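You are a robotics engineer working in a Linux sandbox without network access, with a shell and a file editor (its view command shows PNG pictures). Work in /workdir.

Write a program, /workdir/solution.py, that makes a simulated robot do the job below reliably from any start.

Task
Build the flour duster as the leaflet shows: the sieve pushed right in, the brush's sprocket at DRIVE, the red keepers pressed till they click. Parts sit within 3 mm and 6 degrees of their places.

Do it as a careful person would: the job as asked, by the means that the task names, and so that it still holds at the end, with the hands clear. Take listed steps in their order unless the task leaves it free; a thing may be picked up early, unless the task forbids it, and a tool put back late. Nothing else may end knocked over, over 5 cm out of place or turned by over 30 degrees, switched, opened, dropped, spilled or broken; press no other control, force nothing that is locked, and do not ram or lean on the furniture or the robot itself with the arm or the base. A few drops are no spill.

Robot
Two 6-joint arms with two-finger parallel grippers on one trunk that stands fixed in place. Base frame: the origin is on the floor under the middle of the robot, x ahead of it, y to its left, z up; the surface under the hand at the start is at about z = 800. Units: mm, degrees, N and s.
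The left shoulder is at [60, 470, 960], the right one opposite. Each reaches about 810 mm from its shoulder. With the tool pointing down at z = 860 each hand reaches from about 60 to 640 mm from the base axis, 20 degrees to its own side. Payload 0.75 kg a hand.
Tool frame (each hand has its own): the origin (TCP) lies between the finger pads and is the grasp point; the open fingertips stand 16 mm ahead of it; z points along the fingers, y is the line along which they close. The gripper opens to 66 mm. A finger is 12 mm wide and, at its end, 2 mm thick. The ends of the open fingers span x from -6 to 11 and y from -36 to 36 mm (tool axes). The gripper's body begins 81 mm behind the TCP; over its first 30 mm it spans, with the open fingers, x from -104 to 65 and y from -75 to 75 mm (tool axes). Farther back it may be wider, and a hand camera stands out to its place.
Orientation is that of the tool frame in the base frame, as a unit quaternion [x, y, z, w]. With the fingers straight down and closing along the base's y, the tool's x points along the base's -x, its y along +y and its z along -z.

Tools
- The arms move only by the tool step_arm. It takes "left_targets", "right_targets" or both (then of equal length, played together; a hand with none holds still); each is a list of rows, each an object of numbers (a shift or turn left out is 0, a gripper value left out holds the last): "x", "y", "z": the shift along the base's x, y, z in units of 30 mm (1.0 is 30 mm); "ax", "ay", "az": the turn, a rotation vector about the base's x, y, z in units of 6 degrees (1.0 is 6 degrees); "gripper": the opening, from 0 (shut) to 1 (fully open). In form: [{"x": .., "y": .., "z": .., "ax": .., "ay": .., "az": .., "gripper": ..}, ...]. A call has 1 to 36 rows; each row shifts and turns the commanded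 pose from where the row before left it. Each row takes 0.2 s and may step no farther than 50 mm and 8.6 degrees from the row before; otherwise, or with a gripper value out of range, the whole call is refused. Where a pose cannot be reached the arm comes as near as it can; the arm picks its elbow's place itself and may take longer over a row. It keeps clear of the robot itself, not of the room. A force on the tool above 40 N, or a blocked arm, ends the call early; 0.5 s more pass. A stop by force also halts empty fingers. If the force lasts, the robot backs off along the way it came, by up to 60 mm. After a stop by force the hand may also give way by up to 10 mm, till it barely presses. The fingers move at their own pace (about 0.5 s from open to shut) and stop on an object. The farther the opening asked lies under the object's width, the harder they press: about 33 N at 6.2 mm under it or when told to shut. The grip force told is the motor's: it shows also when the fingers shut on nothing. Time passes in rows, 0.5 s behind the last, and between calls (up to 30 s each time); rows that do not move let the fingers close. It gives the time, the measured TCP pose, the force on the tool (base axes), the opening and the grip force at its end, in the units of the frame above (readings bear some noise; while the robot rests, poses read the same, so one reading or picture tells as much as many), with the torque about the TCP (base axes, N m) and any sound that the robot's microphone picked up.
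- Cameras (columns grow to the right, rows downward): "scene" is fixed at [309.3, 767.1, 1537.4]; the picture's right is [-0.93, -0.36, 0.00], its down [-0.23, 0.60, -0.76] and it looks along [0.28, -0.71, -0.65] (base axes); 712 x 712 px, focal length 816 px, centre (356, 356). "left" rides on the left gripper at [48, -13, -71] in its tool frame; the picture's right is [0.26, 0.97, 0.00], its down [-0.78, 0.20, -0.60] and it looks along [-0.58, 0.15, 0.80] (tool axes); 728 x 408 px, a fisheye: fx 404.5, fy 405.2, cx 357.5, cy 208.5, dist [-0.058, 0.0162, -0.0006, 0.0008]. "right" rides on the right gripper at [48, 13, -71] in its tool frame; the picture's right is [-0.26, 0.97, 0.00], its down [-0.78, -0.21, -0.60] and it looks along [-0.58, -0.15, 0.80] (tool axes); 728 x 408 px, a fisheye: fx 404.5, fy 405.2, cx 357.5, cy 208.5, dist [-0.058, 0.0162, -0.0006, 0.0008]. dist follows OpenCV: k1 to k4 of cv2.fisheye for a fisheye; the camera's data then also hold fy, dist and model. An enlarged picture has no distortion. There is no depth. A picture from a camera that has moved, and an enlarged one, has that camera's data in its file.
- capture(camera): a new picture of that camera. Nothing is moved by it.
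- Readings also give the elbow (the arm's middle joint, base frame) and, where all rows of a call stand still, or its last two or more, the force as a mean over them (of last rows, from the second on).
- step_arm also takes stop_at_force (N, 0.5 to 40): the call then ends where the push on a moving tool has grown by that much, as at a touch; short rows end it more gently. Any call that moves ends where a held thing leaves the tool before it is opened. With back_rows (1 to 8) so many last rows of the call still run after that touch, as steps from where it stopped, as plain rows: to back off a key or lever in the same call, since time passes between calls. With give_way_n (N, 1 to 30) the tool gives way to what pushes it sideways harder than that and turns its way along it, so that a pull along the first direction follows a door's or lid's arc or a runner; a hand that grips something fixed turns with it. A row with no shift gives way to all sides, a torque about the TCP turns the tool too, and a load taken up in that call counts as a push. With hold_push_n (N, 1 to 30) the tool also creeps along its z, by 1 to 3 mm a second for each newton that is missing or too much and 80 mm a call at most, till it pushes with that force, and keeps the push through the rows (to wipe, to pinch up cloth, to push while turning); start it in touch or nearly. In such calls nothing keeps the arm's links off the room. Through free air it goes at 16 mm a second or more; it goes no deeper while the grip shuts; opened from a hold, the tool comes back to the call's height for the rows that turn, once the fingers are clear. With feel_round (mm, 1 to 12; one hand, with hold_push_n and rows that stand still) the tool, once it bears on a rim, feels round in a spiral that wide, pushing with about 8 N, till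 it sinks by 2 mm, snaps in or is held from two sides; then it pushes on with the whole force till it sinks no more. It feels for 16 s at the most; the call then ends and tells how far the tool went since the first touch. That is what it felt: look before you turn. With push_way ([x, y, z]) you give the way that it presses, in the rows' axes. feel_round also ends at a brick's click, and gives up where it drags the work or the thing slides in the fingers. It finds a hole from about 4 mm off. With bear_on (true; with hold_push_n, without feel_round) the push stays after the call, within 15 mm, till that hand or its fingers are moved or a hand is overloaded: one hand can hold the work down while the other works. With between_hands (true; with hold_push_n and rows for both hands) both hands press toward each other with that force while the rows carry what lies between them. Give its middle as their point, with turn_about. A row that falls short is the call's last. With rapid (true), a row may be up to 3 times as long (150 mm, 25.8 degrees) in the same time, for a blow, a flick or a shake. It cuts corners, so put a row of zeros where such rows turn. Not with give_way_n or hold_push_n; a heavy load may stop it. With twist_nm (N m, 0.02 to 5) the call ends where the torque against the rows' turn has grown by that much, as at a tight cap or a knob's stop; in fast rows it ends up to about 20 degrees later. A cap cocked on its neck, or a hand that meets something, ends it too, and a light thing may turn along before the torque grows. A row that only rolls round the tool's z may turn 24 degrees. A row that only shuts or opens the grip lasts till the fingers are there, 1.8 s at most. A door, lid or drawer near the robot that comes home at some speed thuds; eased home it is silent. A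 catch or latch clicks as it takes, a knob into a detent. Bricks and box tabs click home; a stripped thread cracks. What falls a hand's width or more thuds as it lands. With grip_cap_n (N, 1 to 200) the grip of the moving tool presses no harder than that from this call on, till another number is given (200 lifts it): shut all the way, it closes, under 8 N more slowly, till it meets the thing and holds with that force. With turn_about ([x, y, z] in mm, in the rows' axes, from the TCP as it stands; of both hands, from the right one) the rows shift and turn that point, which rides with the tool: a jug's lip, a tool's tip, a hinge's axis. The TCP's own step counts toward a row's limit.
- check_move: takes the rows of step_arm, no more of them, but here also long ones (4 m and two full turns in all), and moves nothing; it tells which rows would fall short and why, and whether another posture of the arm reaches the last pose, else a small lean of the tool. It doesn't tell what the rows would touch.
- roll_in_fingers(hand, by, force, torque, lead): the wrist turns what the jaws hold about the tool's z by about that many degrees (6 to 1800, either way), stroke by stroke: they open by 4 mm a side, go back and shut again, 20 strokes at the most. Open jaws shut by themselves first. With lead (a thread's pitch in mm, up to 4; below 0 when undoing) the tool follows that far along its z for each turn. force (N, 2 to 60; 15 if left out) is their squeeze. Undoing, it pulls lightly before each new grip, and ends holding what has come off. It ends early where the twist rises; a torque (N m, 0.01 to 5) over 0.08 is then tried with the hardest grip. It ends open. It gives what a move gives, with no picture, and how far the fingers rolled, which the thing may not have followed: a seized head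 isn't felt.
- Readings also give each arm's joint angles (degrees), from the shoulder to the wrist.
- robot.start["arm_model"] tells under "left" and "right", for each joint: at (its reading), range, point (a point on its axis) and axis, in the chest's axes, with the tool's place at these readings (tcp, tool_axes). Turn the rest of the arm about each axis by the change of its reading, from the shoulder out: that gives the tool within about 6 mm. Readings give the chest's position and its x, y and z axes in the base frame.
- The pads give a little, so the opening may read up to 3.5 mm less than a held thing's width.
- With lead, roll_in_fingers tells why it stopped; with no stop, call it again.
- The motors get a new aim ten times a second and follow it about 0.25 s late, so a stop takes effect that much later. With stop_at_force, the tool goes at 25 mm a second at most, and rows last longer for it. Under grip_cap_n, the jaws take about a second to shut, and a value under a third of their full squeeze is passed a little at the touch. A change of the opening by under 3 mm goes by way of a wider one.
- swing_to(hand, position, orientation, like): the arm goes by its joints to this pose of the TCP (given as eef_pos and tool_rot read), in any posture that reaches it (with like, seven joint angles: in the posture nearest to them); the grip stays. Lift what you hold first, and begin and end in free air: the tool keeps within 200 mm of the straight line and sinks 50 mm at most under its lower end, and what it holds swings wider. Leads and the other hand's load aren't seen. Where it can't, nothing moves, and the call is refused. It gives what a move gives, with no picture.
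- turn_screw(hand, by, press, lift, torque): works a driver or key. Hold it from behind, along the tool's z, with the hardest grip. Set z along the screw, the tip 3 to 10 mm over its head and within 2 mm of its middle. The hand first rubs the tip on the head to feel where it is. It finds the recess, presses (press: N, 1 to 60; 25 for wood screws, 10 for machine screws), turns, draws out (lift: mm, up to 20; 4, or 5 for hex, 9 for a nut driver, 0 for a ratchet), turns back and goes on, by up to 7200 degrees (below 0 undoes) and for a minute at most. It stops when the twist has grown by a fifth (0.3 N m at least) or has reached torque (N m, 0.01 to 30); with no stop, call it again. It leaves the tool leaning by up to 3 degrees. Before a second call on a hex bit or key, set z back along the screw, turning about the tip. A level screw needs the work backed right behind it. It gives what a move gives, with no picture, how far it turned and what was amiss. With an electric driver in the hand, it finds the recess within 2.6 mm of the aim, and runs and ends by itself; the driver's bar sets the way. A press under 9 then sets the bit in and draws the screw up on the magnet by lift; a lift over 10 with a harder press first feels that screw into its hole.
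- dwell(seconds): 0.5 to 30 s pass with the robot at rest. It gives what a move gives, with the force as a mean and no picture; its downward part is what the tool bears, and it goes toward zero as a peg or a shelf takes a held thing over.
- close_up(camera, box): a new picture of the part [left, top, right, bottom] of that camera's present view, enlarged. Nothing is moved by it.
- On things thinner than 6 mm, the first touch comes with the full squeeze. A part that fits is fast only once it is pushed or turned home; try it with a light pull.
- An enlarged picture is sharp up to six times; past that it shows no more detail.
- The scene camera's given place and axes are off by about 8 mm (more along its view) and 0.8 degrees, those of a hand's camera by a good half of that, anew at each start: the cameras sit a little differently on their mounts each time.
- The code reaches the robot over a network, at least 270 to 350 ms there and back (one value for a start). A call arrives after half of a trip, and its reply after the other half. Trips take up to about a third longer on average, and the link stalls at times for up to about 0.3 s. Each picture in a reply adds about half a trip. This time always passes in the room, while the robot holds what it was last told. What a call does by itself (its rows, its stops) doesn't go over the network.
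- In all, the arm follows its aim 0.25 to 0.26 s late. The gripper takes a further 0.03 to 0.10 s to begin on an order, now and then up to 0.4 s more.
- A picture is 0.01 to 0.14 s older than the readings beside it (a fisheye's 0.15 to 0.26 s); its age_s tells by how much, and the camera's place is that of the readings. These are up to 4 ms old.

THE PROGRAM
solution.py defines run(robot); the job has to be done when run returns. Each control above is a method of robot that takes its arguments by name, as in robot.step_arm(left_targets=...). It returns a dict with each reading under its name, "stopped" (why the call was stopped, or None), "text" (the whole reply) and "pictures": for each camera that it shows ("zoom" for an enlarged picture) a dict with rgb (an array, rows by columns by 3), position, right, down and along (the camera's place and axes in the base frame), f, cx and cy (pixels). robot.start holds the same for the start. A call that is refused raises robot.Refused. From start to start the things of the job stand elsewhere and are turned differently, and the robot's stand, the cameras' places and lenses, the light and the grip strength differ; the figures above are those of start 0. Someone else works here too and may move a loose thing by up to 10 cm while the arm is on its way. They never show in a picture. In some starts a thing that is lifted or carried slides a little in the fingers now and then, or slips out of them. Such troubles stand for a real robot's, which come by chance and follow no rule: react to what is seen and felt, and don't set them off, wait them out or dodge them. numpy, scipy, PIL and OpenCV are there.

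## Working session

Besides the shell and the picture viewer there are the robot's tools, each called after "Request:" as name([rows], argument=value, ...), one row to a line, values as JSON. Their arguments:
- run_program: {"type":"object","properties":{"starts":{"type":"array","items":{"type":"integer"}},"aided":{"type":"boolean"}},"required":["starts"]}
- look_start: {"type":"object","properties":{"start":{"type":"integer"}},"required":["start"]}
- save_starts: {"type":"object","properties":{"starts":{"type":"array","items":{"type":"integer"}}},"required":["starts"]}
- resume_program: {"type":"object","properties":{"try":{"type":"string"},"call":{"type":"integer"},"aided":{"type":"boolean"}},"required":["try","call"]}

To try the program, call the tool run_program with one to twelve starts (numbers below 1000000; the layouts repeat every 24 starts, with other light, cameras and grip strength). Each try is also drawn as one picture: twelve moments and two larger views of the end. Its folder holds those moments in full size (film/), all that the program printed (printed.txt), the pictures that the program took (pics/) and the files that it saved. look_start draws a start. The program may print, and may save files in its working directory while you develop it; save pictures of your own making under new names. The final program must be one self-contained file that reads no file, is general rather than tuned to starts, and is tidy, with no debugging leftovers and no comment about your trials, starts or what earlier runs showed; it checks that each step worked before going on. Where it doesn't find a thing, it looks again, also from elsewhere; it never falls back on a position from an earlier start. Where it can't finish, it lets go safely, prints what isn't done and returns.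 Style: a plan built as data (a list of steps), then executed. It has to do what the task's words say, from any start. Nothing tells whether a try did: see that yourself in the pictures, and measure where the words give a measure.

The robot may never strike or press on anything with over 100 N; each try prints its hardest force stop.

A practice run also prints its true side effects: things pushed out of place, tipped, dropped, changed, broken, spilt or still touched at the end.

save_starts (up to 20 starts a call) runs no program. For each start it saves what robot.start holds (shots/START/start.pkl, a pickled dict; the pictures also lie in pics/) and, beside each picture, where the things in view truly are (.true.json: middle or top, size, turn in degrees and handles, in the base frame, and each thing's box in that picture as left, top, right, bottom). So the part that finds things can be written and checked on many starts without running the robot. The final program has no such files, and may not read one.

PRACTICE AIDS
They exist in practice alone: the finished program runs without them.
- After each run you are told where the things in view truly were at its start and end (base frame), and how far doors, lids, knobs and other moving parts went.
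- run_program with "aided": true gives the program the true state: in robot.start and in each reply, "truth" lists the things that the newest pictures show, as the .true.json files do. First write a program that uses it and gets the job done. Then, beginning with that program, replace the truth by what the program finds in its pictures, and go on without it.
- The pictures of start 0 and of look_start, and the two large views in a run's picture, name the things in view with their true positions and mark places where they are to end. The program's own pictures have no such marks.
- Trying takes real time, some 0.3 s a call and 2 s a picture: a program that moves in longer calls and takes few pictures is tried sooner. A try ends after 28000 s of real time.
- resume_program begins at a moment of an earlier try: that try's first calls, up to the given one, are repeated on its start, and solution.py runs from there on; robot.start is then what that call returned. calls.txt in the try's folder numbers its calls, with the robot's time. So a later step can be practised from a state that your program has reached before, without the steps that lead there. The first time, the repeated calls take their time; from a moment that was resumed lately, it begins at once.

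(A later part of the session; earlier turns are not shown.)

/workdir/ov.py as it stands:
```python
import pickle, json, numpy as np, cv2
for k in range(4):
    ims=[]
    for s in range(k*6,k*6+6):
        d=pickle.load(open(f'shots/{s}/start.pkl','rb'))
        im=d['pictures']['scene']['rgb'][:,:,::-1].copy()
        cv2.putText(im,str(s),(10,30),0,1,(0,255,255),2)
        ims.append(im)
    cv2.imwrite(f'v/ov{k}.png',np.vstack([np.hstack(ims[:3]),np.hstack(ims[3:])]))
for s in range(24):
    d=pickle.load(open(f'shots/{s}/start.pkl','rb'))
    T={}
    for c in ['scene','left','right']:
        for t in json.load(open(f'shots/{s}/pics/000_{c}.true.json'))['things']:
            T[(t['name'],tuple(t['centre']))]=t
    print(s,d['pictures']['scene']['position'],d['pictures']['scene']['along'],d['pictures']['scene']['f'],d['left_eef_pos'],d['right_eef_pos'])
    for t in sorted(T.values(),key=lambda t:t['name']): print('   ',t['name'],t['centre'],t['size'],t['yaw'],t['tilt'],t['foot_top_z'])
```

```bash
cd /workdir; sed -i "s/print('   ',t\['name'\].*/print('   ',t['name'],*[t.get(k) for k in ('centre','size','yaw','tilt','foot_top_z')],{k:v for k,v in t.items() if k not in ('name','centre','size','yaw','tilt','foot_top_z','box')} or '')/" ov.py; python3 ov.py | tail -n +41
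```

```text
4 [ 200.1  918.9 1628.8] [ 0.2245 -0.6894 -0.6887] 688.6 [332.0, 712.3, 1090.7] [266.2, -112.4, 1107.8]
    bearing keeper [428.0, 134.0, 813.0] [15.0, 32.0, 27.0] -180.0 0 [800.0, 827.0] 
    bearing keeper [575.0, 161.0, 821.0] [15.0, 32.0, 27.0] -171.0 0 [808.0, 835.0] 
    brush roller [511.0, -418.0, 833.0] [224.0, 41.0, 41.0] -82.0 11 [809.0, 857.0] 
    dial [540.0, 500.0, 848.0] None None None None {'moves': 'turns', 'axis': [0.0, 0.0, -1.0], 'pivot': [540.0, 500.0, 839.0], 'now': 0.0, 'shut_open': [0.0, 355.0]}
    duster lid [507.0, -138.0, 816.0] [198.0, 64.0, 32.0] -87.0 0 [800.0, 832.0] 
    flour duster trough [655.0, -67.0, 844.0] [240.0, 120.0, 88.0] -104.0 0 [800.0, 888.0] 
    kitchen timer [540.0, 500.0, 817.0] [62.0, 62.0, 34.0] -90.0 0 [800.0, 834.0] 
    shaft bearing [502.0, 199.0, 816.0] [15.0, 32.0, 18.0] -65.0 25 [800.0, 832.0] 
    sieve drawer [742.0, 265.0, 824.0] [178.0, 104.0, 14.0] -90.0 0 [817.0, 831.0] 
    steel tool box [575.0, 844.0, 885.0] [287.0, 160.0, 170.0] -90.0 0 [800.0, 970.0] {'handles': [[548.0, 982.0, 835.0]]}
    tool box lid [570.0, 835.0, 975.0] None None None None {'handles': [[525.0, 835.0, 1003.0]], 'moves': 'turns', 'axis': [0.0, 1.0, 0.0], 'pivot': [657.0, 970.0, 973.0], 'now': -0.0, 'shut_open': [0.0, 100.0]}
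5 [  45.8  832.5 1684.3] [ 0.3514 -0.6013 -0.7176] 702.9 [326.9, 716.4, 1063.8] [325.9, -134.7, 1042.2]
    bearing keeper [551.0, 257.0, 821.0] [15.0, 32.0, 27.0] -148.0 0 [808.0, 835.0] 
    bearing keeper [651.0, 123.0, 808.0] [15.0, 32.0, 27.0] 29.0 90 [800.0, 815.0] 
    brush roller [551.0, -383.0, 833.0] [224.0, 41.0, 41.0] -89.0 11 [809.0, 857.0] 
    duster lid [708.0, -438.0, 824.0] [198.0, 64.0, 32.0] -116.0 0 [808.0, 840.0] 
    flour duster trough [523.0, -130.0, 844.0] [240.0, 120.0, 88.0] 9.0 0 [800.0, 888.0] 
    shaft bearing [630.0, 380.0, 817.0] [15.0, 32.0, 18.0] -23.0 0 [808.0, 826.0] 
    shaft bearing [626.0, 52.0, 809.0] [15.0, 32.0, 18.0] 102.0 0 [800.0, 818.0] 
    sieve drawer [721.0, 310.0, 824.0] [178.0, 104.0, 14.0] 91.0 0 [817.0, 831.0] 
    steel tool box [575.0, 844.0, 885.0] [287.0, 160.0, 170.0] -90.0 0 [800.0, 970.0] {'handles': [[547.0, 982.0, 835.0]]}
    tool box lid [570.0, 835.0, 975.0] None None None None {'handles': [[525.0, 835.0, 1003.0]], 'moves': 'turns', 'axis': [0.0, 1.0, 0.0], 'pivot': [657.0, 970.0, 973.0], 'now': -0.0, 'shut_open': [0.0, 100.0]}
6 [ 314.9  740.4 1582.2] [ 0.1938 -0.6396 -0.7439] 689.6 [296.8, 192.3, 1101.7] [285.1, -43.7, 1041.5]
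    bearing keeper [489.0, 443.0, 821.0] [15.0, 32.0, 27.0] -117.0 0 [808.0, 835.0] 
    bearing keeper [534.0, 367.0, 821.0] [15.0, 32.0, 27.0] 39.0 0 [808.0, 835.0] 
    brush roller [529.0, -226.0, 833.0] [224.0, 41.0, 41.0] -98.0 11 [809.0, 857.0] 
    duster lid [692.0, -125.0, 824.0] [198.0, 64.0, 32.0] 94.0 0 [808.0, 840.0] 
    flour duster trough [447.0, 46.0, 844.0] [240.0, 120.0, 88.0] 177.0 0 [800.0, 888.0] 
    green fittings board [604.0, -232.0, 818.0] [256.0, 266.0, 36.0] -98.0 0 [800.0, 836.0] 
    shaft bearing [599.0, 143.0, 809.0] [15.0, 32.0, 18.0] 63.0 0 [800.0, 818.0] 
    shaft bearing [465.0, 487.0, 817.0] [15.0, 32.0, 18.0] -27.0 0 [808.0, 826.0] 
    sieve drawer [671.0, 295.0, 817.0] [178.0, 104.0, 14.0] -67.0 6 [800.0, 834.0] 
7 [  98.4  752.1 1862.2] [ 0.3235 -0.6216 -0.7134] 960.2 [270.6, 100.7, 1078.2] [296.3, -191.7, 1118.6]
    bearing keeper [396.0, 135.0, 813.0] [15.0, 32.0, 27.0] -32.0 0 [800.0, 827.0] 
    bearing keeper [452.0, 202.0, 813.0] [15.0, 32.0, 27.0] -8.0 0 [800.0, 827.0] 
    brush roller [566.0, -364.0, 833.0] [224.0, 41.0, 41.0] -90.0 11 [809.0, 857.0] 
    duster lid [437.0, -285.0, 816.0] [198.0, 64.0, 32.0] 96.0 0 [800.0, 832.0] 
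    flour duster trough [430.0, -90.0, 844.0] [240.0, 120.0, 88.0] 4.0 0 [800.0, 888.0] 
    shaft bearing [550.0, 178.0, 817.0] [15.0, 32.0, 18.0] -12.0 0 [808.0, 826.0] 
    shaft bearing [459.0, 25.0, 809.0] [15.0, 32.0, 18.0] 128.0 0 [800.0, 818.0] 
    sieve drawer [742.0, 261.0, 824.0] [178.0, 104.0, 14.0] 20.0 0 [817.0, 831.0] 
8 [ 191.8  907.3 1736. ] [ 0.2693 -0.6837 -0.6783] 969.1 [276.1, 761.0, 1032.7] [336.2, -107.3, 1042.2]
    bearing keeper [559.0, 458.0, 821.0] [15.0, 32.0, 27.0] -102.0 0 [808.0, 835.0] 
    bearing keeper [533.0, 346.0, 821.0] [15.0, 32.0, 27.0] 18.0 0 [808.0, 835.0] 
    brush roller [512.0, -326.0, 833.0] [224.0, 41.0, 41.0] -76.0 11 [809.0, 857.0] 
    dial [540.0, 600.0, 848.0] None None None None {'moves': 'turns', 'axis': [0.0, 0.0, -1.0], 'pivot': [540.0, 600.0, 839.0], 'now': 0.0, 'shut_open': [0.0, 355.0]}
    duster lid [646.0, -377.0, 824.0] [198.0, 64.0, 32.0] -97.0 0 [808.0, 840.0] 
    flour duster trough [604.0, 33.0, 844.0] [240.0, 120.0, 88.0] -126.0 0 [800.0, 888.0] 
    green fittings board [584.0, -305.0, 818.0] [256.0, 266.0, 36.0] -76.0 0 [800.0, 836.0] 
    kitchen timer [540.0, 600.0, 817.0] [62.0, 62.0, 34.0] -90.0 0 [800.0, 834.0] 
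    shaft bearing [582.0, 319.0, 817.0] [15.0, 32.0, 18.0] 124.0 0 [808.0, 826.0] 
    shaft bearing [569.0, 216.0, 817.0] [15.0, 32.0, 18.0] 56.0 0 [808.0, 826.0] 
    sieve drawer [716.0, 361.0, 824.0] [178.0, 104.0, 14.0] 16.0 0 [817.0, 831.0] 
    steel tool box [575.0, 944.0, 885.0] [287.0, 160.0, 170.0] -90.0 0 [800.0, 970.0] {'handles': [[548.0, 1082.0, 835.0]]}
    tool box lid [570.0, 935.0, 975.0] None None None None {'handles': [[525.0, 935.0, 1003.0]], 'moves': 'turns', 'axis': [0.0, 1.0, 0.0], 'pivot': [657.0, 1070.0, 973.0], 'now': -0.0, 'shut_open': [0.0, 100.0]}
9 [  28.4  994.1 1853.6] [ 0.3815 -0.6171 -0.6882] 978.1 [283.5, 211.9, 1152.0] [285.9, -37.5, 1067.8]
    bearing keeper [358.0, 411.0, 813.0] [15.0, 32.0, 27.0] -164.0 0 [800.0, 827.0] 
    bearing keeper [610.0, 410.0, 821.0] [15.0, 32.0, 27.0] -24.0 0 [808.0, 835.0] 
    brush roller [568.0, -225.0, 833.0] [224.0, 41.0, 41.0] -89.0 11 [809.0, 857.0] 
    duster lid [352.0, -134.0, 816.0] [198.0, 64.0, 32.0] -77.0 0 [800.0, 832.0] 
    flour duster trough [618.0, 75.0, 844.0] [240.0, 120.0, 88.0] -78.0 0 [800.0, 888.0] 
    shaft bearing [581.0, 353.0, 817.0] [15.0, 32.0, 18.0] 39.0 0 [808.0, 826.0] 
    shaft bearing [458.0, 184.0, 809.0] [15.0, 32.0, 18.0] -180.0 0 [800.0, 818.0] 
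    sieve drawer [736.0, 466.0, 820.0] [178.0, 104.0, 14.0] 121.0 8 [798.0, 841.0] 
10 [ 334.2  744.3 1528.3] [ 0.2235 -0.6927 -0.6857] 773.1 [317.7, 154.9, 1042.5] [340.2, -91.2, 1041.8]
    bearing keeper [593.0, 343.0, 821.0] [15.0, 32.0, 27.0] 96.0 0 [808.0, 835.0] 
    bearing keeper [607.0, 168.0, 813.0] [15.0, 32.0, 27.0] 119.0 0 [800.0, 827.0] 
    brush roller [515.0, -231.0, 833.0] [224.0, 41.0, 41.0] -82.0 11 [809.0, 857.0] 
    duster lid [650.0, -242.0, 824.0] [198.0, 64.0, 32.0] 140.0 0 [808.0, 840.0] 
    flour duster trough [403.0, 59.0, 844.0] [240.0, 120.0, 88.0] 33.0 0 [800.0, 888.0] 
    green fittings board [588.0, -217.0, 818.0] [256.0, 266.0, 36.0] -82.0 0 [800.0, 836.0] 
    green parts board [622.0, 361.0, 808.0] [256.0, 266.0, 17.0] -84.0 0 [800.0, 817.0] 
    shaft bearing [567.0, 21.0, 809.0] [15.0, 32.0, 18.0] 175.0 0 [800.0, 818.0] 
    shaft bearing [582.0, 86.0, 809.0] [15.0, 32.0, 18.0] 177.0 0 [800.0, 818.0] 
    sieve drawer [441.0, 306.0, 812.0] [178.0, 104.0, 14.0] -17.0 3 [799.0, 825.0] 
11 [  82.3  427.2 1682.1] [ 0.4316 -0.4313 -0.7923] 659.4 [319.6, 150.5, 1041.4] [272.0, -96.9, 1084.5]
    bearing keeper [515.0, 309.0, 821.0] [15.0, 32.0, 27.0] 76.0 0 [808.0, 835.0] 
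    bearing keeper [561.0, 213.0, 821.0] [15.0, 32.0, 27.0] -52.0 0 [808.0, 835.0] 
    brush roller [533.0, -331.0, 833.0] [224.0, 41.0, 41.0] -74.0 11 [809.0, 857.0] 
    duster lid [632.0, -305.0, 824.0] [198.0, 64.0, 32.0] -95.0 0 [808.0, 840.0] 
    flour duster trough [655.0, 8.0, 844.0] [240.0, 120.0, 88.0] -89.0 0 [800.0, 888.0] 
    green parts board [630.0, 331.0, 808.0] [256.0, 266.0, 17.0] -84.0 0 [800.0, 817.0] 
    shaft bearing [492.0, 204.0, 808.0] [15.0, 32.0, 18.0] -130.0 90 [800.0, 815.0] 
    shaft bearing [529.0, 114.0, 809.0] [15.0, 32.0, 18.0] 122.0 0 [800.0, 818.0] 
    sieve drawer [700.0, 339.0, 824.0] [178.0, 104.0, 14.0] -84.0 0 [817.0, 831.0] 
12 [ 316.9  656.9 1619.3] [ 0.2339 -0.6251 -0.7447] 781.7 [370.6, 262.3, 1042.9] [281.9, -56.9, 1041.9]
    bearing keeper [605.0, 377.0, 821.0] [15.0, 32.0, 27.0] -95.0 0 [808.0, 835.0] 
    bearing keeper [460.0, 158.0, 813.0] [15.0, 32.0, 27.0] 30.0 0 [800.0, 827.0] 
    brush roller [531.0, -283.0, 833.0] [224.0, 41.0, 41.0] -100.0 11 [809.0, 857.0] 
    dial [540.0, 600.0, 848.0] None None None None {'moves': 'turns', 'axis': [0.0, 0.0, -1.0], 'pivot': [540.0, 600.0, 839.0], 'now': 0.0, 'shut_open': [0.0, 355.0]}
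    duster lid [660.0, -301.0, 824.0] [198.0, 64.0, 32.0] -100.0 0 [808.0, 840.0] 
    flour duster trough [653.0, 58.0, 844.0] [240.0, 120.0, 88.0] -2.0 0 [800.0, 888.0] 
    green parts board [640.0, 320.0, 808.0] [256.0, 266.0, 17.0] -90.0 0 [800.0, 817.0] 
    kitchen timer [540.0, 600.0, 817.0] [62.0, 62.0, 34.0] -90.0 0 [800.0, 834.0] 
    shaft bearing [587.0, 335.0, 817.0] [15.0, 32.0, 18.0] 166.0 0 [808.0, 826.0] 
    shaft bearing [629.0, 415.0, 817.0] [15.0, 32.0, 18.0] -128.0 0 [808.0, 826.0] 
    sieve drawer [687.0, 201.0, 815.0] [178.0, 104.0, 14.0] 177.0 0 [808.0, 822.0] 
13 [ -75.4 1417.3 1802.3] [ 0.3611 -0.7743 -0.5197] 978.1 [340.3, 243.3, 1087.9] [270.8, -99.1, 1066.0]
    bearing keeper [449.0, 418.0, 813.0] [15.0, 32.0, 27.0] -151.0 0 [800.0, 827.0] 
    bearing keeper [540.0, 300.0, 821.0] [15.0, 32.0, 27.0] -33.0 0 [808.0, 835.0] 
    brush roller [536.0, -263.0, 833.0] [224.0, 41.0, 41.0] -89.0 11 [809.0, 857.0] 
    duster lid [663.0, -313.0, 824.0] [198.0, 64.0, 32.0] -83.0 0 [808.0, 840.0] 
    flour duster trough [666.0, 27.0, 844.0] [240.0, 120.0, 88.0] -81.0 0 [800.0, 888.0] 
    green parts board [640.0, 320.0, 808.0] [256.0, 266.0, 17.0] -90.0 0 [800.0, 817.0] 
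    shaft bearing [484.0, 145.0, 809.0] [15.0, 32.0, 18.0] -90.0 0 [800.0, 818.0] 
    shaft bearing [486.0, 76.0, 809.0] [15.0, 32.0, 18.0] 60.0 0 [800.0, 818.0] 
    sieve drawer [708.0, 380.0, 824.0] [178.0, 104.0, 14.0] 96.0 0 [817.0, 831.0] 
14 [ 263.9  753.2 1492.9] [ 0.3069 -0.7043 -0.6401] 773.5 [280.5, 216.3, 1123.3] [276.7, -81.3, 1097.7]
    bearing keeper [529.0, 437.0, 821.0] [15.0, 32.0, 27.0] -64.0 0 [808.0, 835.0] 
    bearing keeper [470.0, 392.0, 813.0] [15.0, 32.0, 27.0] -101.0 0 [800.0, 827.0] 
    brush roller [526.0, -308.0, 833.0] [224.0, 41.0, 41.0] -64.0 11 [809.0, 857.0] 
    duster lid [618.0, -220.0, 824.0] [198.0, 64.0, 32.0] 122.0 0 [808.0, 840.0] 
    flour duster trough [624.0, 22.0, 844.0] [240.0, 120.0, 88.0] -173.0 0 [800.0, 888.0] 
    shaft bearing [530.0, 317.0, 817.0] [15.0, 32.0, 18.0] -113.0 0 [808.0, 826.0] 
    shaft bearing [408.0, 104.0, 809.0] [15.0, 32.0, 18.0] -141.0 0 [800.0, 818.0] 
    sieve drawer [635.0, 287.0, 820.0] [178.0, 104.0, 14.0] 81.0 5 [808.0, 831.0] 
15 [ 158.2  763.3 1888.3] [ 0.269  -0.6195 -0.7374] 978.1 [276.5, 84.3, 1089.6] [316.9, -155.1, 1042.4]
    bearing keeper [410.0, 87.0, 813.0] [15.0, 32.0, 27.0] 34.0 0 [800.0, 827.0] 
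    bearing keeper [482.0, 123.0, 808.0] [15.0, 32.0, 27.0] -115.0 90 [800.0, 815.0] 
    brush roller [511.0, -376.0, 833.0] [224.0, 41.0, 41.0] -87.0 11 [809.0, 857.0] 
    duster lid [601.0, -419.0, 824.0] [198.0, 64.0, 32.0] 90.0 0 [808.0, 840.0] 
    flour duster trough [668.0, -67.0, 844.0] [240.0, 120.0, 88.0] -84.0 0 [800.0, 888.0] 
    green fittings board [585.0, -368.0, 818.0] [256.0, 266.0, 36.0] -87.0 0 [800.0, 836.0] 
    shaft bearing [630.0, 333.0, 817.0] [15.0, 32.0, 18.0] -87.0 0 [808.0, 826.0] 
    shaft bearing [556.0, -145.0, 809.0] [15.0, 32.0, 18.0] 38.0 0 [800.0, 818.0] 
    sieve drawer [711.0, 220.0, 824.0] [178.0, 104.0, 14.0] -90.0 0 [817.0, 831.0] 
16 [ 126.7 -484.5 1704.4] [ 0.4724  0.4639 -0.7494] 712.3 [379.0, 258.5, 1042.7] [281.8, -62.2, 1071.2]
    bearing keeper [634.0, 386.0, 821.0] [15.0, 32.0, 27.0] 99.0 0 [808.0, 835.0] 
    bearing keeper [502.0, 181.0, 813.0] [15.0, 32.0, 27.0] -115.0 0 [800.0, 827.0] 
    brush roller [571.0, -262.0, 833.0] [224.0, 41.0, 41.0] -82.0 11 [809.0, 857.0] 
    duster lid [742.0, -301.0, 824.0] [198.0, 64.0, 32.0] -96.0 0 [808.0, 840.0] 
    flour duster trough [684.0, 75.0, 844.0] [240.0, 120.0, 88.0] 156.0 0 [800.0, 888.0] 
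    green parts board [690.0, 379.0, 808.0] [256.0, 266.0, 17.0] -91.0 0 [800.0, 817.0] 
    shaft bearing [499.0, 98.0, 809.0] [15.0, 32.0, 18.0] 20.0 0 [800.0, 818.0] 
    shaft bearing [585.0, 213.0, 809.0] [15.0, 32.0, 18.0] 25.0 0 [800.0, 818.0] 
    sieve drawer [543.0, 498.0, 814.0] [178.0, 104.0, 14.0] -172.0 4 [799.0, 828.0] 
17 [ 250.6 -612.7 1783. ] [ 0.235   0.5242 -0.8185] 693.4 [302.7, 182.7, 1092.3] [280.2, -71.2, 1083.9]
    bearing keeper [445.0, 373.0, 813.0] [15.0, 32.0, 27.0] -10.0 0 [800.0, 827.0] 
    bearing keeper [527.0, 296.0, 821.0] [15.0, 32.0, 27.0] -32.0 0 [808.0, 835.0] 
    brush roller [561.0, -346.0, 833.0] [224.0, 41.0, 41.0] -89.0 11 [809.0, 857.0] 
    duster lid [666.0, -438.0, 824.0] [198.0, 64.0, 32.0] -91.0 0 [808.0, 840.0] 
    flour duster trough [571.0, -53.0, 844.0] [240.0, 120.0, 88.0] 157.0 0 [800.0, 888.0] 
    shaft bearing [514.0, 251.0, 817.0] [15.0, 32.0, 18.0] 112.0 0 [808.0, 826.0] 
    shaft bearing [589.0, 92.0, 809.0] [15.0, 32.0, 18.0] -59.0 0 [800.0, 818.0] 
    sieve drawer [635.0, 381.0, 815.0] [178.0, 104.0, 14.0] 81.0 0 [808.0, 822.0] 
18 [ 404.   584.5 1689.9] [ 0.0946 -0.5487 -0.8307] 700.1 [291.8, 199.8, 1135.2] [339.8, -95.0, 1041.7]
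    bearing keeper [431.0, 300.0, 813.0] [15.0, 32.0, 27.0] -84.0 0 [800.0, 827.0] 
    bearing keeper [461.0, 220.0, 813.0] [15.0, 32.0, 27.0] 6.0 0 [800.0, 827.0] 
    brush roller [537.0, -267.0, 833.0] [224.0, 41.0, 41.0] -96.0 11 [809.0, 857.0] 
    duster lid [459.0, -248.0, 821.0] [198.0, 64.0, 32.0] 86.0 9 [799.0, 842.0] 
    flour duster trough [628.0, 24.0, 844.0] [240.0, 120.0, 88.0] -97.0 0 [800.0, 888.0] 
    green fittings board [611.0, -272.0, 818.0] [256.0, 266.0, 36.0] -96.0 0 [800.0, 836.0] 
    shaft bearing [535.0, 415.0, 817.0] [15.0, 32.0, 18.0] -103.0 0 [808.0, 826.0] 
    shaft bearing [461.0, 61.0, 809.0] [15.0, 32.0, 18.0] -15.0 0 [800.0, 818.0] 
    sieve drawer [669.0, 295.0, 824.0] [178.0, 104.0, 14.0] 77.0 0 [817.0, 831.0] 
19 [ 231.9  750.3 2005.6] [ 0.1963 -0.5589 -0.8057] 978.1 [366.7, 199.3, 1042.8] [319.5, -150.3, 1042.6]
    bearing keeper [411.0, 236.0, 813.0] [15.0, 32.0, 27.0] -123.0 0 [800.0, 827.0] 
    bearing keeper [390.0, 53.0, 813.0] [15.0, 32.0, 27.0] -55.0 0 [800.0, 827.0] 
    brush roller [528.0, -354.0, 833.0] [224.0, 41.0, 41.0] -100.0 11 [809.0, 857.0] 
    dial [540.0, 500.0, 848.0] None None None None {'moves': 'turns', 'axis': [0.0, 0.0, -1.0], 'pivot': [540.0, 500.0, 839.0], 'now': 0.0, 'shut_open': [0.0, 355.0]}
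    duster lid [696.0, -461.0, 824.0] [198.0, 64.0, 32.0] -81.0 0 [808.0, 840.0] 
    flour duster trough [470.0, -84.0, 844.0] [240.0, 120.0, 88.0] 163.0 0 [800.0, 888.0] 
    green fittings board [602.0, -363.0, 818.0] [256.0, 266.0, 36.0] -100.0 0 [800.0, 836.0] 
    green parts board [640.0, 220.0, 808.0] [256.0, 266.0, 17.0] -90.0 0 [800.0, 817.0] 
    kitchen timer [540.0, 500.0, 817.0] [62.0, 62.0, 34.0] -90.0 0 [800.0, 834.0] 
    shaft bearing [351.0, 298.0, 809.0] [15.0, 32.0, 18.0] -112.0 0 [800.0, 818.0] 
    shaft bearing [488.0, 249.0, 808.0] [15.0, 32.0, 18.0] 2.0 90 [800.0, 815.0] 
    sieve drawer [697.0, 144.0, 822.0] [178.0, 104.0, 14.0] -92.0 8 [803.0, 842.0] 
20 [-294.  1239.1 1882.9] [ 0.46   -0.6851 -0.5649] 978.1 [377.8, 305.2, 1074.7] [342.0, -84.5, 1041.7]
    bearing keeper [548.0, 481.0, 813.0] [15.0, 32.0, 27.0] 93.0 0 [800.0, 827.0] 
    bearing keeper [553.0, 408.0, 821.0] [15.0, 32.0, 27.0] 44.0 0 [808.0, 835.0] 
    brush roller [531.0, -265.0, 833.0] [224.0, 41.0, 41.0] -81.0 11 [809.0, 857.0] 
    dial [540.0, 600.0, 848.0] None None None None {'moves': 'turns', 'axis': [0.0, 0.0, -1.0], 'pivot': [540.0, 600.0, 839.0], 'now': 0.0, 'shut_open': [0.0, 355.0]}
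    duster lid [660.0, -328.0, 824.0] [198.0, 64.0, 32.0] 69.0 0 [808.0, 840.0] 
    flour duster trough [575.0, 13.0, 844.0] [240.0, 120.0, 88.0] 10.0 0 [800.0, 888.0] 
    green fittings board [604.0, -250.0, 818.0] [256.0, 266.0, 36.0] -81.0 0 [800.0, 836.0] 
    green parts board [640.0, 320.0, 808.0] [256.0, 266.0, 17.0] -90.0 0 [800.0, 817.0] 
    kitchen timer [540.0, 600.0, 817.0] [62.0, 62.0, 34.0] -90.0 0 [800.0, 834.0] 
    shaft bearing [576.0, 337.0, 817.0] [15.0, 32.0, 18.0] 116.0 0 [808.0, 826.0] 
    shaft bearing [501.0, 157.0, 809.0] [15.0, 32.0, 18.0] 49.0 0 [800.0, 818.0] 
    sieve drawer [711.0, 320.0, 824.0] [178.0, 104.0, 14.0] -90.0 0 [817.0, 831.0] 
21 [  98.7  699.5 1660.5] [ 0.3887 -0.6004 -0.6989] 871.6 [312.2, 164.9, 1101.1] [330.6, -123.5, 1042.1]
    bearing keeper [389.0, 299.0, 813.0] [15.0, 32.0, 27.0] 96.0 0 [800.0, 827.0] 
    bearing keeper [395.0, 226.0, 813.0] [15.0, 32.0, 27.0] 161.0 0 [800.0, 827.0] 
    brush roller [563.0, -291.0, 833.0] [224.0, 41.0, 41.0] -87.0 11 [809.0, 857.0] 
    duster lid [711.0, -322.0, 824.0] [198.0, 64.0, 32.0] 122.0 0 [808.0, 840.0] 
    flour duster trough [565.0, 37.0, 844.0] [240.0, 120.0, 88.0] 81.0 0 [800.0, 888.0] 
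    green fittings board [637.0, -283.0, 818.0] [256.0, 266.0, 36.0] -87.0 0 [800.0, 836.0] 
    shaft bearing [610.0, 291.0, 817.0] [15.0, 32.0, 18.0] -1.0 0 [808.0, 826.0] 
    shaft bearing [607.0, 469.0, 808.0] [15.0, 32.0, 18.0] 94.0 90 [800.0, 815.0] 
    sieve drawer [711.0, 320.0, 824.0] [178.0, 104.0, 14.0] -90.0 0 [817.0, 831.0] 
22 [ 114.9  652.  2050. ] [ 0.3086 -0.4232 -0.8519] 958.7 [284.8, 210.7, 1125.3] [288.3, -12.9, 1040.8]
    bearing keeper [531.0, 419.0, 808.0] [15.0, 32.0, 27.0] -91.0 90 [800.0, 815.0] 
    bearing keeper [560.0, 344.0, 821.0] [15.0, 32.0, 27.0] -19.0 0 [808.0, 835.0] 
    brush roller [564.0, -281.0, 833.0] [224.0, 41.0, 41.0] -78.0 11 [809.0, 857.0] 
    duster lid [722.0, -300.0, 824.0] [198.0, 64.0, 32.0] -141.0 0 [808.0, 840.0] 
    flour duster trough [537.0, 83.0, 844.0] [240.0, 120.0, 88.0] 138.0 0 [800.0, 888.0] 
    shaft bearing [594.0, 470.0, 817.0] [15.0, 32.0, 18.0] -6.0 0 [808.0, 826.0] 
    shaft bearing [635.0, 347.0, 817.0] [15.0, 32.0, 18.0] -31.0 0 [808.0, 826.0] 
    sieve drawer [791.0, 392.0, 824.0] [178.0, 104.0, 14.0] 25.0 0 [817.0, 831.0] 
23 [  84.3  458.1 1762.1] [ 0.4042 -0.4057 -0.8198] 684.0 [300.4, 187.3, 1089.0] [278.3, -76.4, 1102.2]
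    bearing keeper [415.0, 335.0, 813.0] [15.0, 32.0, 27.0] 140.0 0 [800.0, 827.0] 
    bearing keeper [563.0, 250.0, 821.0] [15.0, 32.0, 27.0] -75.0 0 [808.0, 835.0] 
    brush roller [518.0, -294.0, 833.0] [224.0, 41.0, 41.0] -80.0 11 [809.0, 857.0] 
    duster lid [670.0, -329.0, 824.0] [198.0, 64.0, 32.0] 74.0 0 [808.0, 840.0] 
    flour duster trough [617.0, 35.0, 844.0] [240.0, 120.0, 88.0] -143.0 0 [800.0, 888.0] 
    shaft bearing [500.0, 200.0, 815.0] [15.0, 32.0, 18.0] -80.0 23 [800.0, 830.0] 
    shaft bearing [433.0, 241.0, 809.0] [15.0, 32.0, 18.0] 68.0 0 [800.0, 818.0] 
    sieve drawer [740.0, 410.0, 820.0] [178.0, 104.0, 14.0] -169.0 8 [804.0, 837.0] 
```

View /workdir/v/ov0.png

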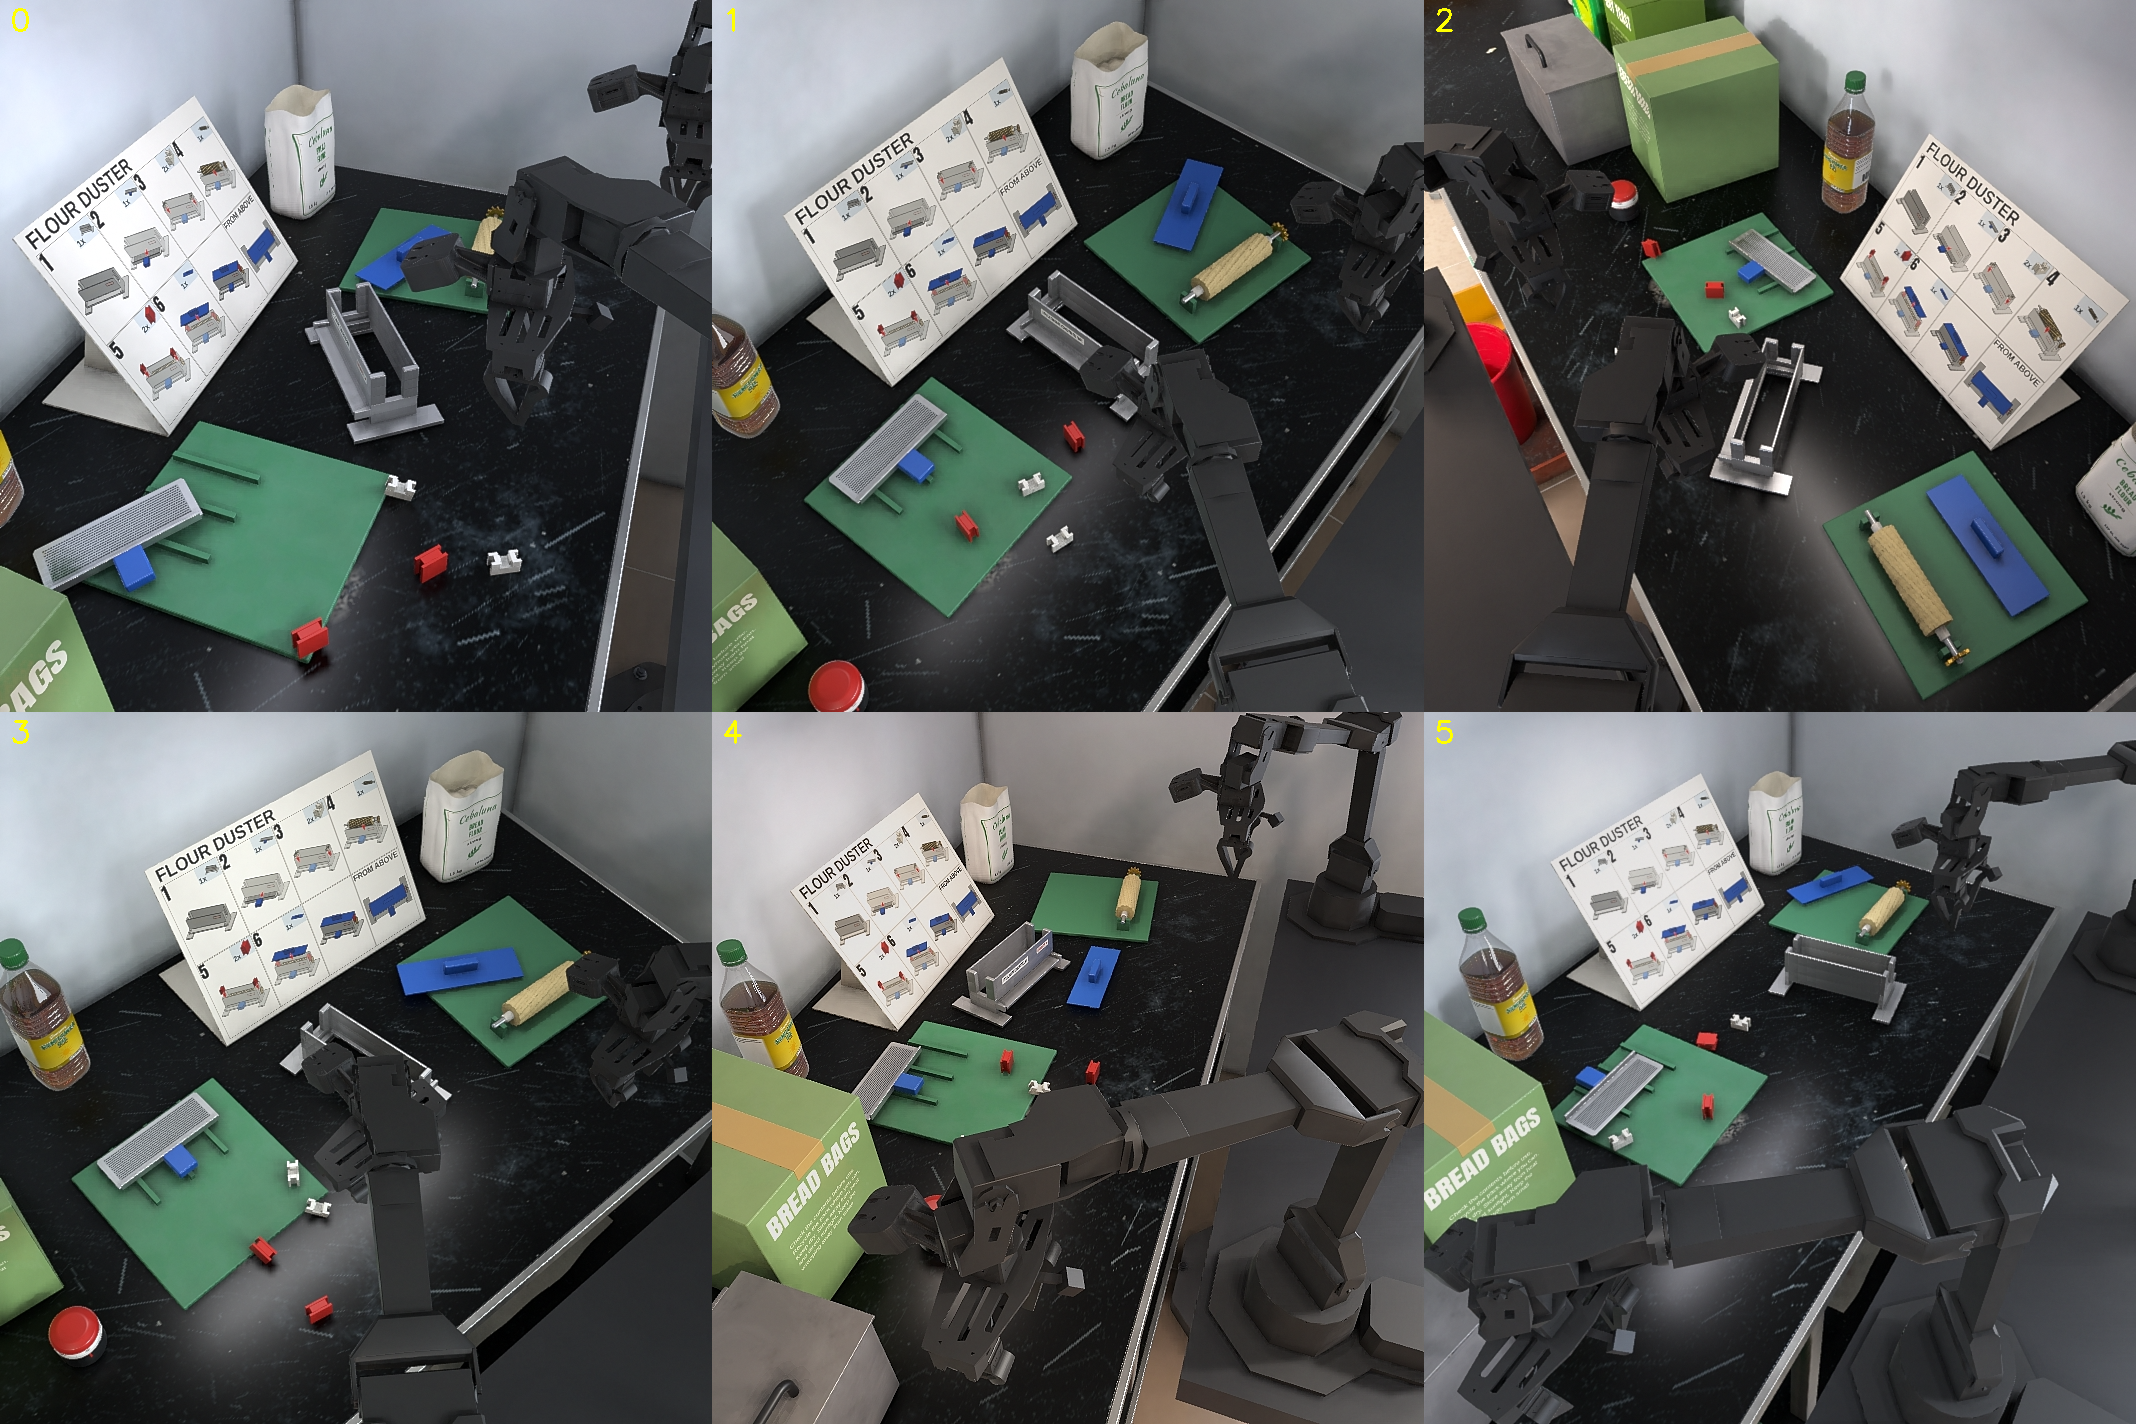

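```bash
cd /workdir; cat > solution.py <<'E'
import numpy as np, cv2
def proj(p,X):
    d=np.array(X,float)-p['position']
    z=d@p['along']
    return np.array([p['cx']+p['f']*(d@p['right'])/z,p['cy']+p['f']*(d@p['down'])/z]),z
def run(robot):
    s=robot.start
    print(s.keys())
    print(dir(robot))
    p=s['pictures']['scene']
    T=s['truth']
    print(T)
    for box in ([70,55,370,385],[80,170,200,290],[170,130,290,250],[250,60,370,180],[130,270,250,390],[190,220,310,340],[250,170,370,290]):
        r=robot.close_up(camera='scene',box=box)
        print(r['text'],{k:(v if k!='rgb' else v.shape) for k,v in r['pictures']['zoom'].items()})
E

```

```text
(no output)
```

Request:
run_program(starts=[1], aided=true)

```text
start 1: the program ran to its end; ended at 4 s after 7 calls; force stops 0; side effects: none; picture: runs/003_start1/film.png
truly, at the start (base frame, mm): flour duster trough middle [617.0, 7.0, 844.0], turned 176.0 degrees; sieve drawer middle [711.0, 320.0, 824.0], turned -90.0 degrees; shaft bearing middle [462.0, 277.0, 809.0], turned 163.0 degrees; shaft bearing middle [540.0, 241.0, 817.0], turned 155.0 degrees; brush roller middle [530.0, -245.0, 833.0], turned -101.0 degrees; duster lid middle [666.0, -322.0, 824.0], turned -72.0 degrees; bearing keeper middle [566.0, 343.0, 821.0], turned 76.0 degrees; bearing keeper middle [542.0, 144.0, 813.0], turned 69.0 degrees; green parts board middle [640.0, 320.0, 808.0], turned -90.0 degrees
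truly, at the end (base frame, mm): flour duster trough middle [617.0, 7.0, 844.0], turned 176.0 degrees; sieve drawer middle [711.0, 320.0, 824.0], turned -90.0 degrees; shaft bearing middle [462.0, 277.0, 809.0], turned 163.0 degrees; shaft bearing middle [540.0, 241.0, 817.0], turned 155.0 degrees; brush roller middle [530.0, -245.0, 833.0], turned -101.0 degrees; duster lid middle [666.0, -322.0, 824.0], turned -72.0 degrees; bearing keeper middle [566.0, 343.0, 821.0], turned 76.0 degrees; bearing keeper middle [542.0, 144.0, 813.0], turned 69.0 degrees; green parts board middle [640.0, 320.0, 808.0], turned -90.0 degrees
ize': [15.0, 32.0, 27.0], 'yaw': 76.0, 'tilt': 0, 'foot_top_z': [808.0, 835.0]}, {'name': 'bearing keeper', 'centre': [542.0, 144.0, 813.0], 'size': [15.0, 32.0, 27.0], 'yaw': 69.0, 'tilt': 0, 'foot_top_z': [800.0, 827.0]}, {'name': 'green parts board', 'centre': [640.0, 320.0, 808.0], 'size': [256.0, 266.0, 17.0], 'yaw': -90.0, 'tilt': 0, 'foot_top_z': [800.0, 817.0]}]
2.16 times; it has an f, cx and cy of its own {'position': array([ 124.2,  678.8, 2018.7]), 'right': array([-0.7848, -0.6197,  0.    ]), 'down': array([-0.5126,  0.6492, -0.5619]), 'along': array([ 0.3483, -0.441 , -0.8272]), 'f': 2110.3, 'cx': 649.4, 'cy': 649.4, 'age_s': 0.069, 'rgb': (712, 712, 3)}
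5.93 times; it has an f, cx and cy of its own {'position': array([ 124.2,  678.8, 2018.7]), 'right': array([-0.7848, -0.6197,  0.    ]), 'down': array([-0.5126,  0.6492, -0.5619]), 'along': array([ 0.3483, -0.441 , -0.8272]), 'f': 5803.4, 'cx': 1637.6, 'cy': 1103.6, 'age_s': 0.093, 'rgb': (712, 712, 3)}
5.93 times; it has an f, cx and cy of its own {'position': array([ 124.2,  678.8, 2018.7]), 'right': array([-0.7848, -0.6197,  0.    ]), 'down': array([-0.5126,  0.6492, -0.5619]), 'along': array([ 0.3483, -0.441 , -0.8272]), 'f': 5803.4, 'cx': 1103.6, 'cy': 1340.9, 'age_s': 0.07, 'rgb': (712, 712, 3)}
5.93 times; it has an f, cx and cy of its own {'position': array([ 124.2,  678.8, 2018.7]), 'right': array([-0.7848, -0.6197,  0.    ]), 'down': array([-0.5126,  0.6492, -0.5619]), 'along': array([ 0.3483, -0.441 , -0.8272]), 'f': 5803.4, 'cx': 628.9, 'cy': 1756.3, 'age_s': 0.104, 'rgb': (712, 712, 3)}
5.93 times; it has an f, cx and cy of its own {'position': array([ 124.2,  678.8, 2018.7]), 'right': array([-0.7848, -0.6197,  0.    ]), 'down': array([-0.5126,  0.6492, -0.5619]), 'along': array([ 0.3483, -0.441 , -0.8272]), 'f': 5803.4, 'cx': 1340.9, 'cy': 510.3, 'age_s': 0.091, 'rgb': (712, 712, 3)}
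5.93 times; it has an f, cx and cy of its own {'position': array([ 124.2,  678.8, 2018.7]), 'right': array([-0.7848, -0.6197,  0.    ]), 'down': array([-0.5126,  0.6492, -0.5619]), 'along': array([ 0.3483, -0.441 , -0.8272]), 'f': 5803.4, 'cx': 984.9, 'cy': 806.9, 'age_s': 0.069, 'rgb': (712, 712, 3)}
5.93 times; it has an f, cx and cy of its own {'position': array([ 124.2,  678.8, 2018.7]), 'right': array([-0.7848, -0.6197,  0.    ]), 'down': array([-0.5126,  0.6492, -0.5619]), 'along': array([ 0.3483, -0.441 , -0.8272]), 'f': 5803.4, 'cx': 628.9, 'cy': 1103.6, 'age_s': 0.102, 'rgb': (712, 712, 3)}
```

```bash
cd /workdir; ls -R runs/003_start1; cat runs/003_start1/printed.txt | head -c 1500; cat runs/003_start1/calls.txt; cd runs/003_start1/pics; python3 -c "
import cv2,glob,numpy as np
f=sorted(glob.glob('*zoom*.png'));print(f)
ims=[cv2.imread(x) for x in f[1:]]
cv2.imwrite('/workdir/v/a.png',np.vstack([np.hstack(ims[:3]),np.hstack(ims[3:])]))"
```

```text
runs/003_start1:
calls.txt
film
film.png
pics
printed.txt
solution.py

runs/003_start1/film:
00_0s.png
01_0s.png
02_0s.png
03_0s.png
04_0s.png
05_0s.png
06_4s.png
07_4s.png
08_4s.png
09_4s.png
10_4s.png
11_4s.png

runs/003_start1/pics:
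000_left.json
000_left.png
000_right.json
000_right.png
000_scene.json
000_scene.png
001_zoom.json
001_zoom.png
002_zoom.json
002_zoom.png
003_zoom.json
003_zoom.png
004_zoom.json
004_zoom.png
005_zoom.json
005_zoom.png
006_zoom.json
006_zoom.png
007_zoom.json
007_zoom.png
dict_keys(['stopped', 'text', 'time_s', 'left_eef_pos', 'left_tool_rot', 'left_contact_force', 'left_torque', 'left_width', 'left_grasp_force', 'left_joint angles', 'left_elbow', 'right_eef_pos', 'right_tool_rot', 'right_contact_force', 'right_torque', 'right_width', 'right_grasp_force', 'right_joint angles', 'right_elbow', 'chest position', 'chest axes', 'truth', 'pictures', 'arm_model'])
['Refused', '__class__', '__delattr__', '__dict__', '__dir__', '__doc__', '__eq__', '__firstlineno__', '__format__', '__ge__', '__getattr__', '__getattribute__', '__getstate__', '__gt__', '__hash__', '__init__', '__init_subclass__', '__le__', '__lt__', '__module__', '__ne__', '__new__', '__reduce__', '__reduce_ex__', '__repr__', '__setattr__', '__sizeof__', '__static_attributes__', '__str__', '__subclasshook__', '__weakref__', '_answer', '_n', 'start']
[{'name': 'flour duster trough', 'centre': [617.0, 7.0, 844.0], 'size': [240.0, 120.0, 88.0], 'yaw': 176.0, 'tilt': 0, 'foot_top_z': [800.0, 888.0]}, {'name': 'sieve drawer', 'centre': [711.0, 320.0, 824.0], 'size': [178.0, 104.0, 14.0], 'yaw': -90.0, 'tilt': 0, 'foot_top_z': [817.0, 831.0]}, {'name': 'shaft bearing', 'centre': [462.0, 277.0, 809.0], 'size': [15.0, 32.0, 18.0], 'yaw': 163.0, 'tilt': 0, 'foot_top_z': [800.0, 818.0]}, {'name': 'shaft bearing', 'centre': [540.0, 241.0, 817.0], 'size': [15.0, 32.0, 18.0], 'yaw': 155.0, 'tilt': 0, 'foot_top_z': [808.0, 826.0]}, {'name': 'brush roller', 'centre': [530.0, -245.0, 833.0], 'size': [221 0.2 s close_up
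2 0.7 s close_up
3 1.2 s close_up
4 1.8 s close_up
5 2.3 s close_up
6 2.8 s close_up
7 3.3 s close_up
['001_zoom.png', '002_zoom.png', '003_zoom.png', '004_zoom.png', '005_zoom.png', '006_zoom.png', '007_zoom.png']
```

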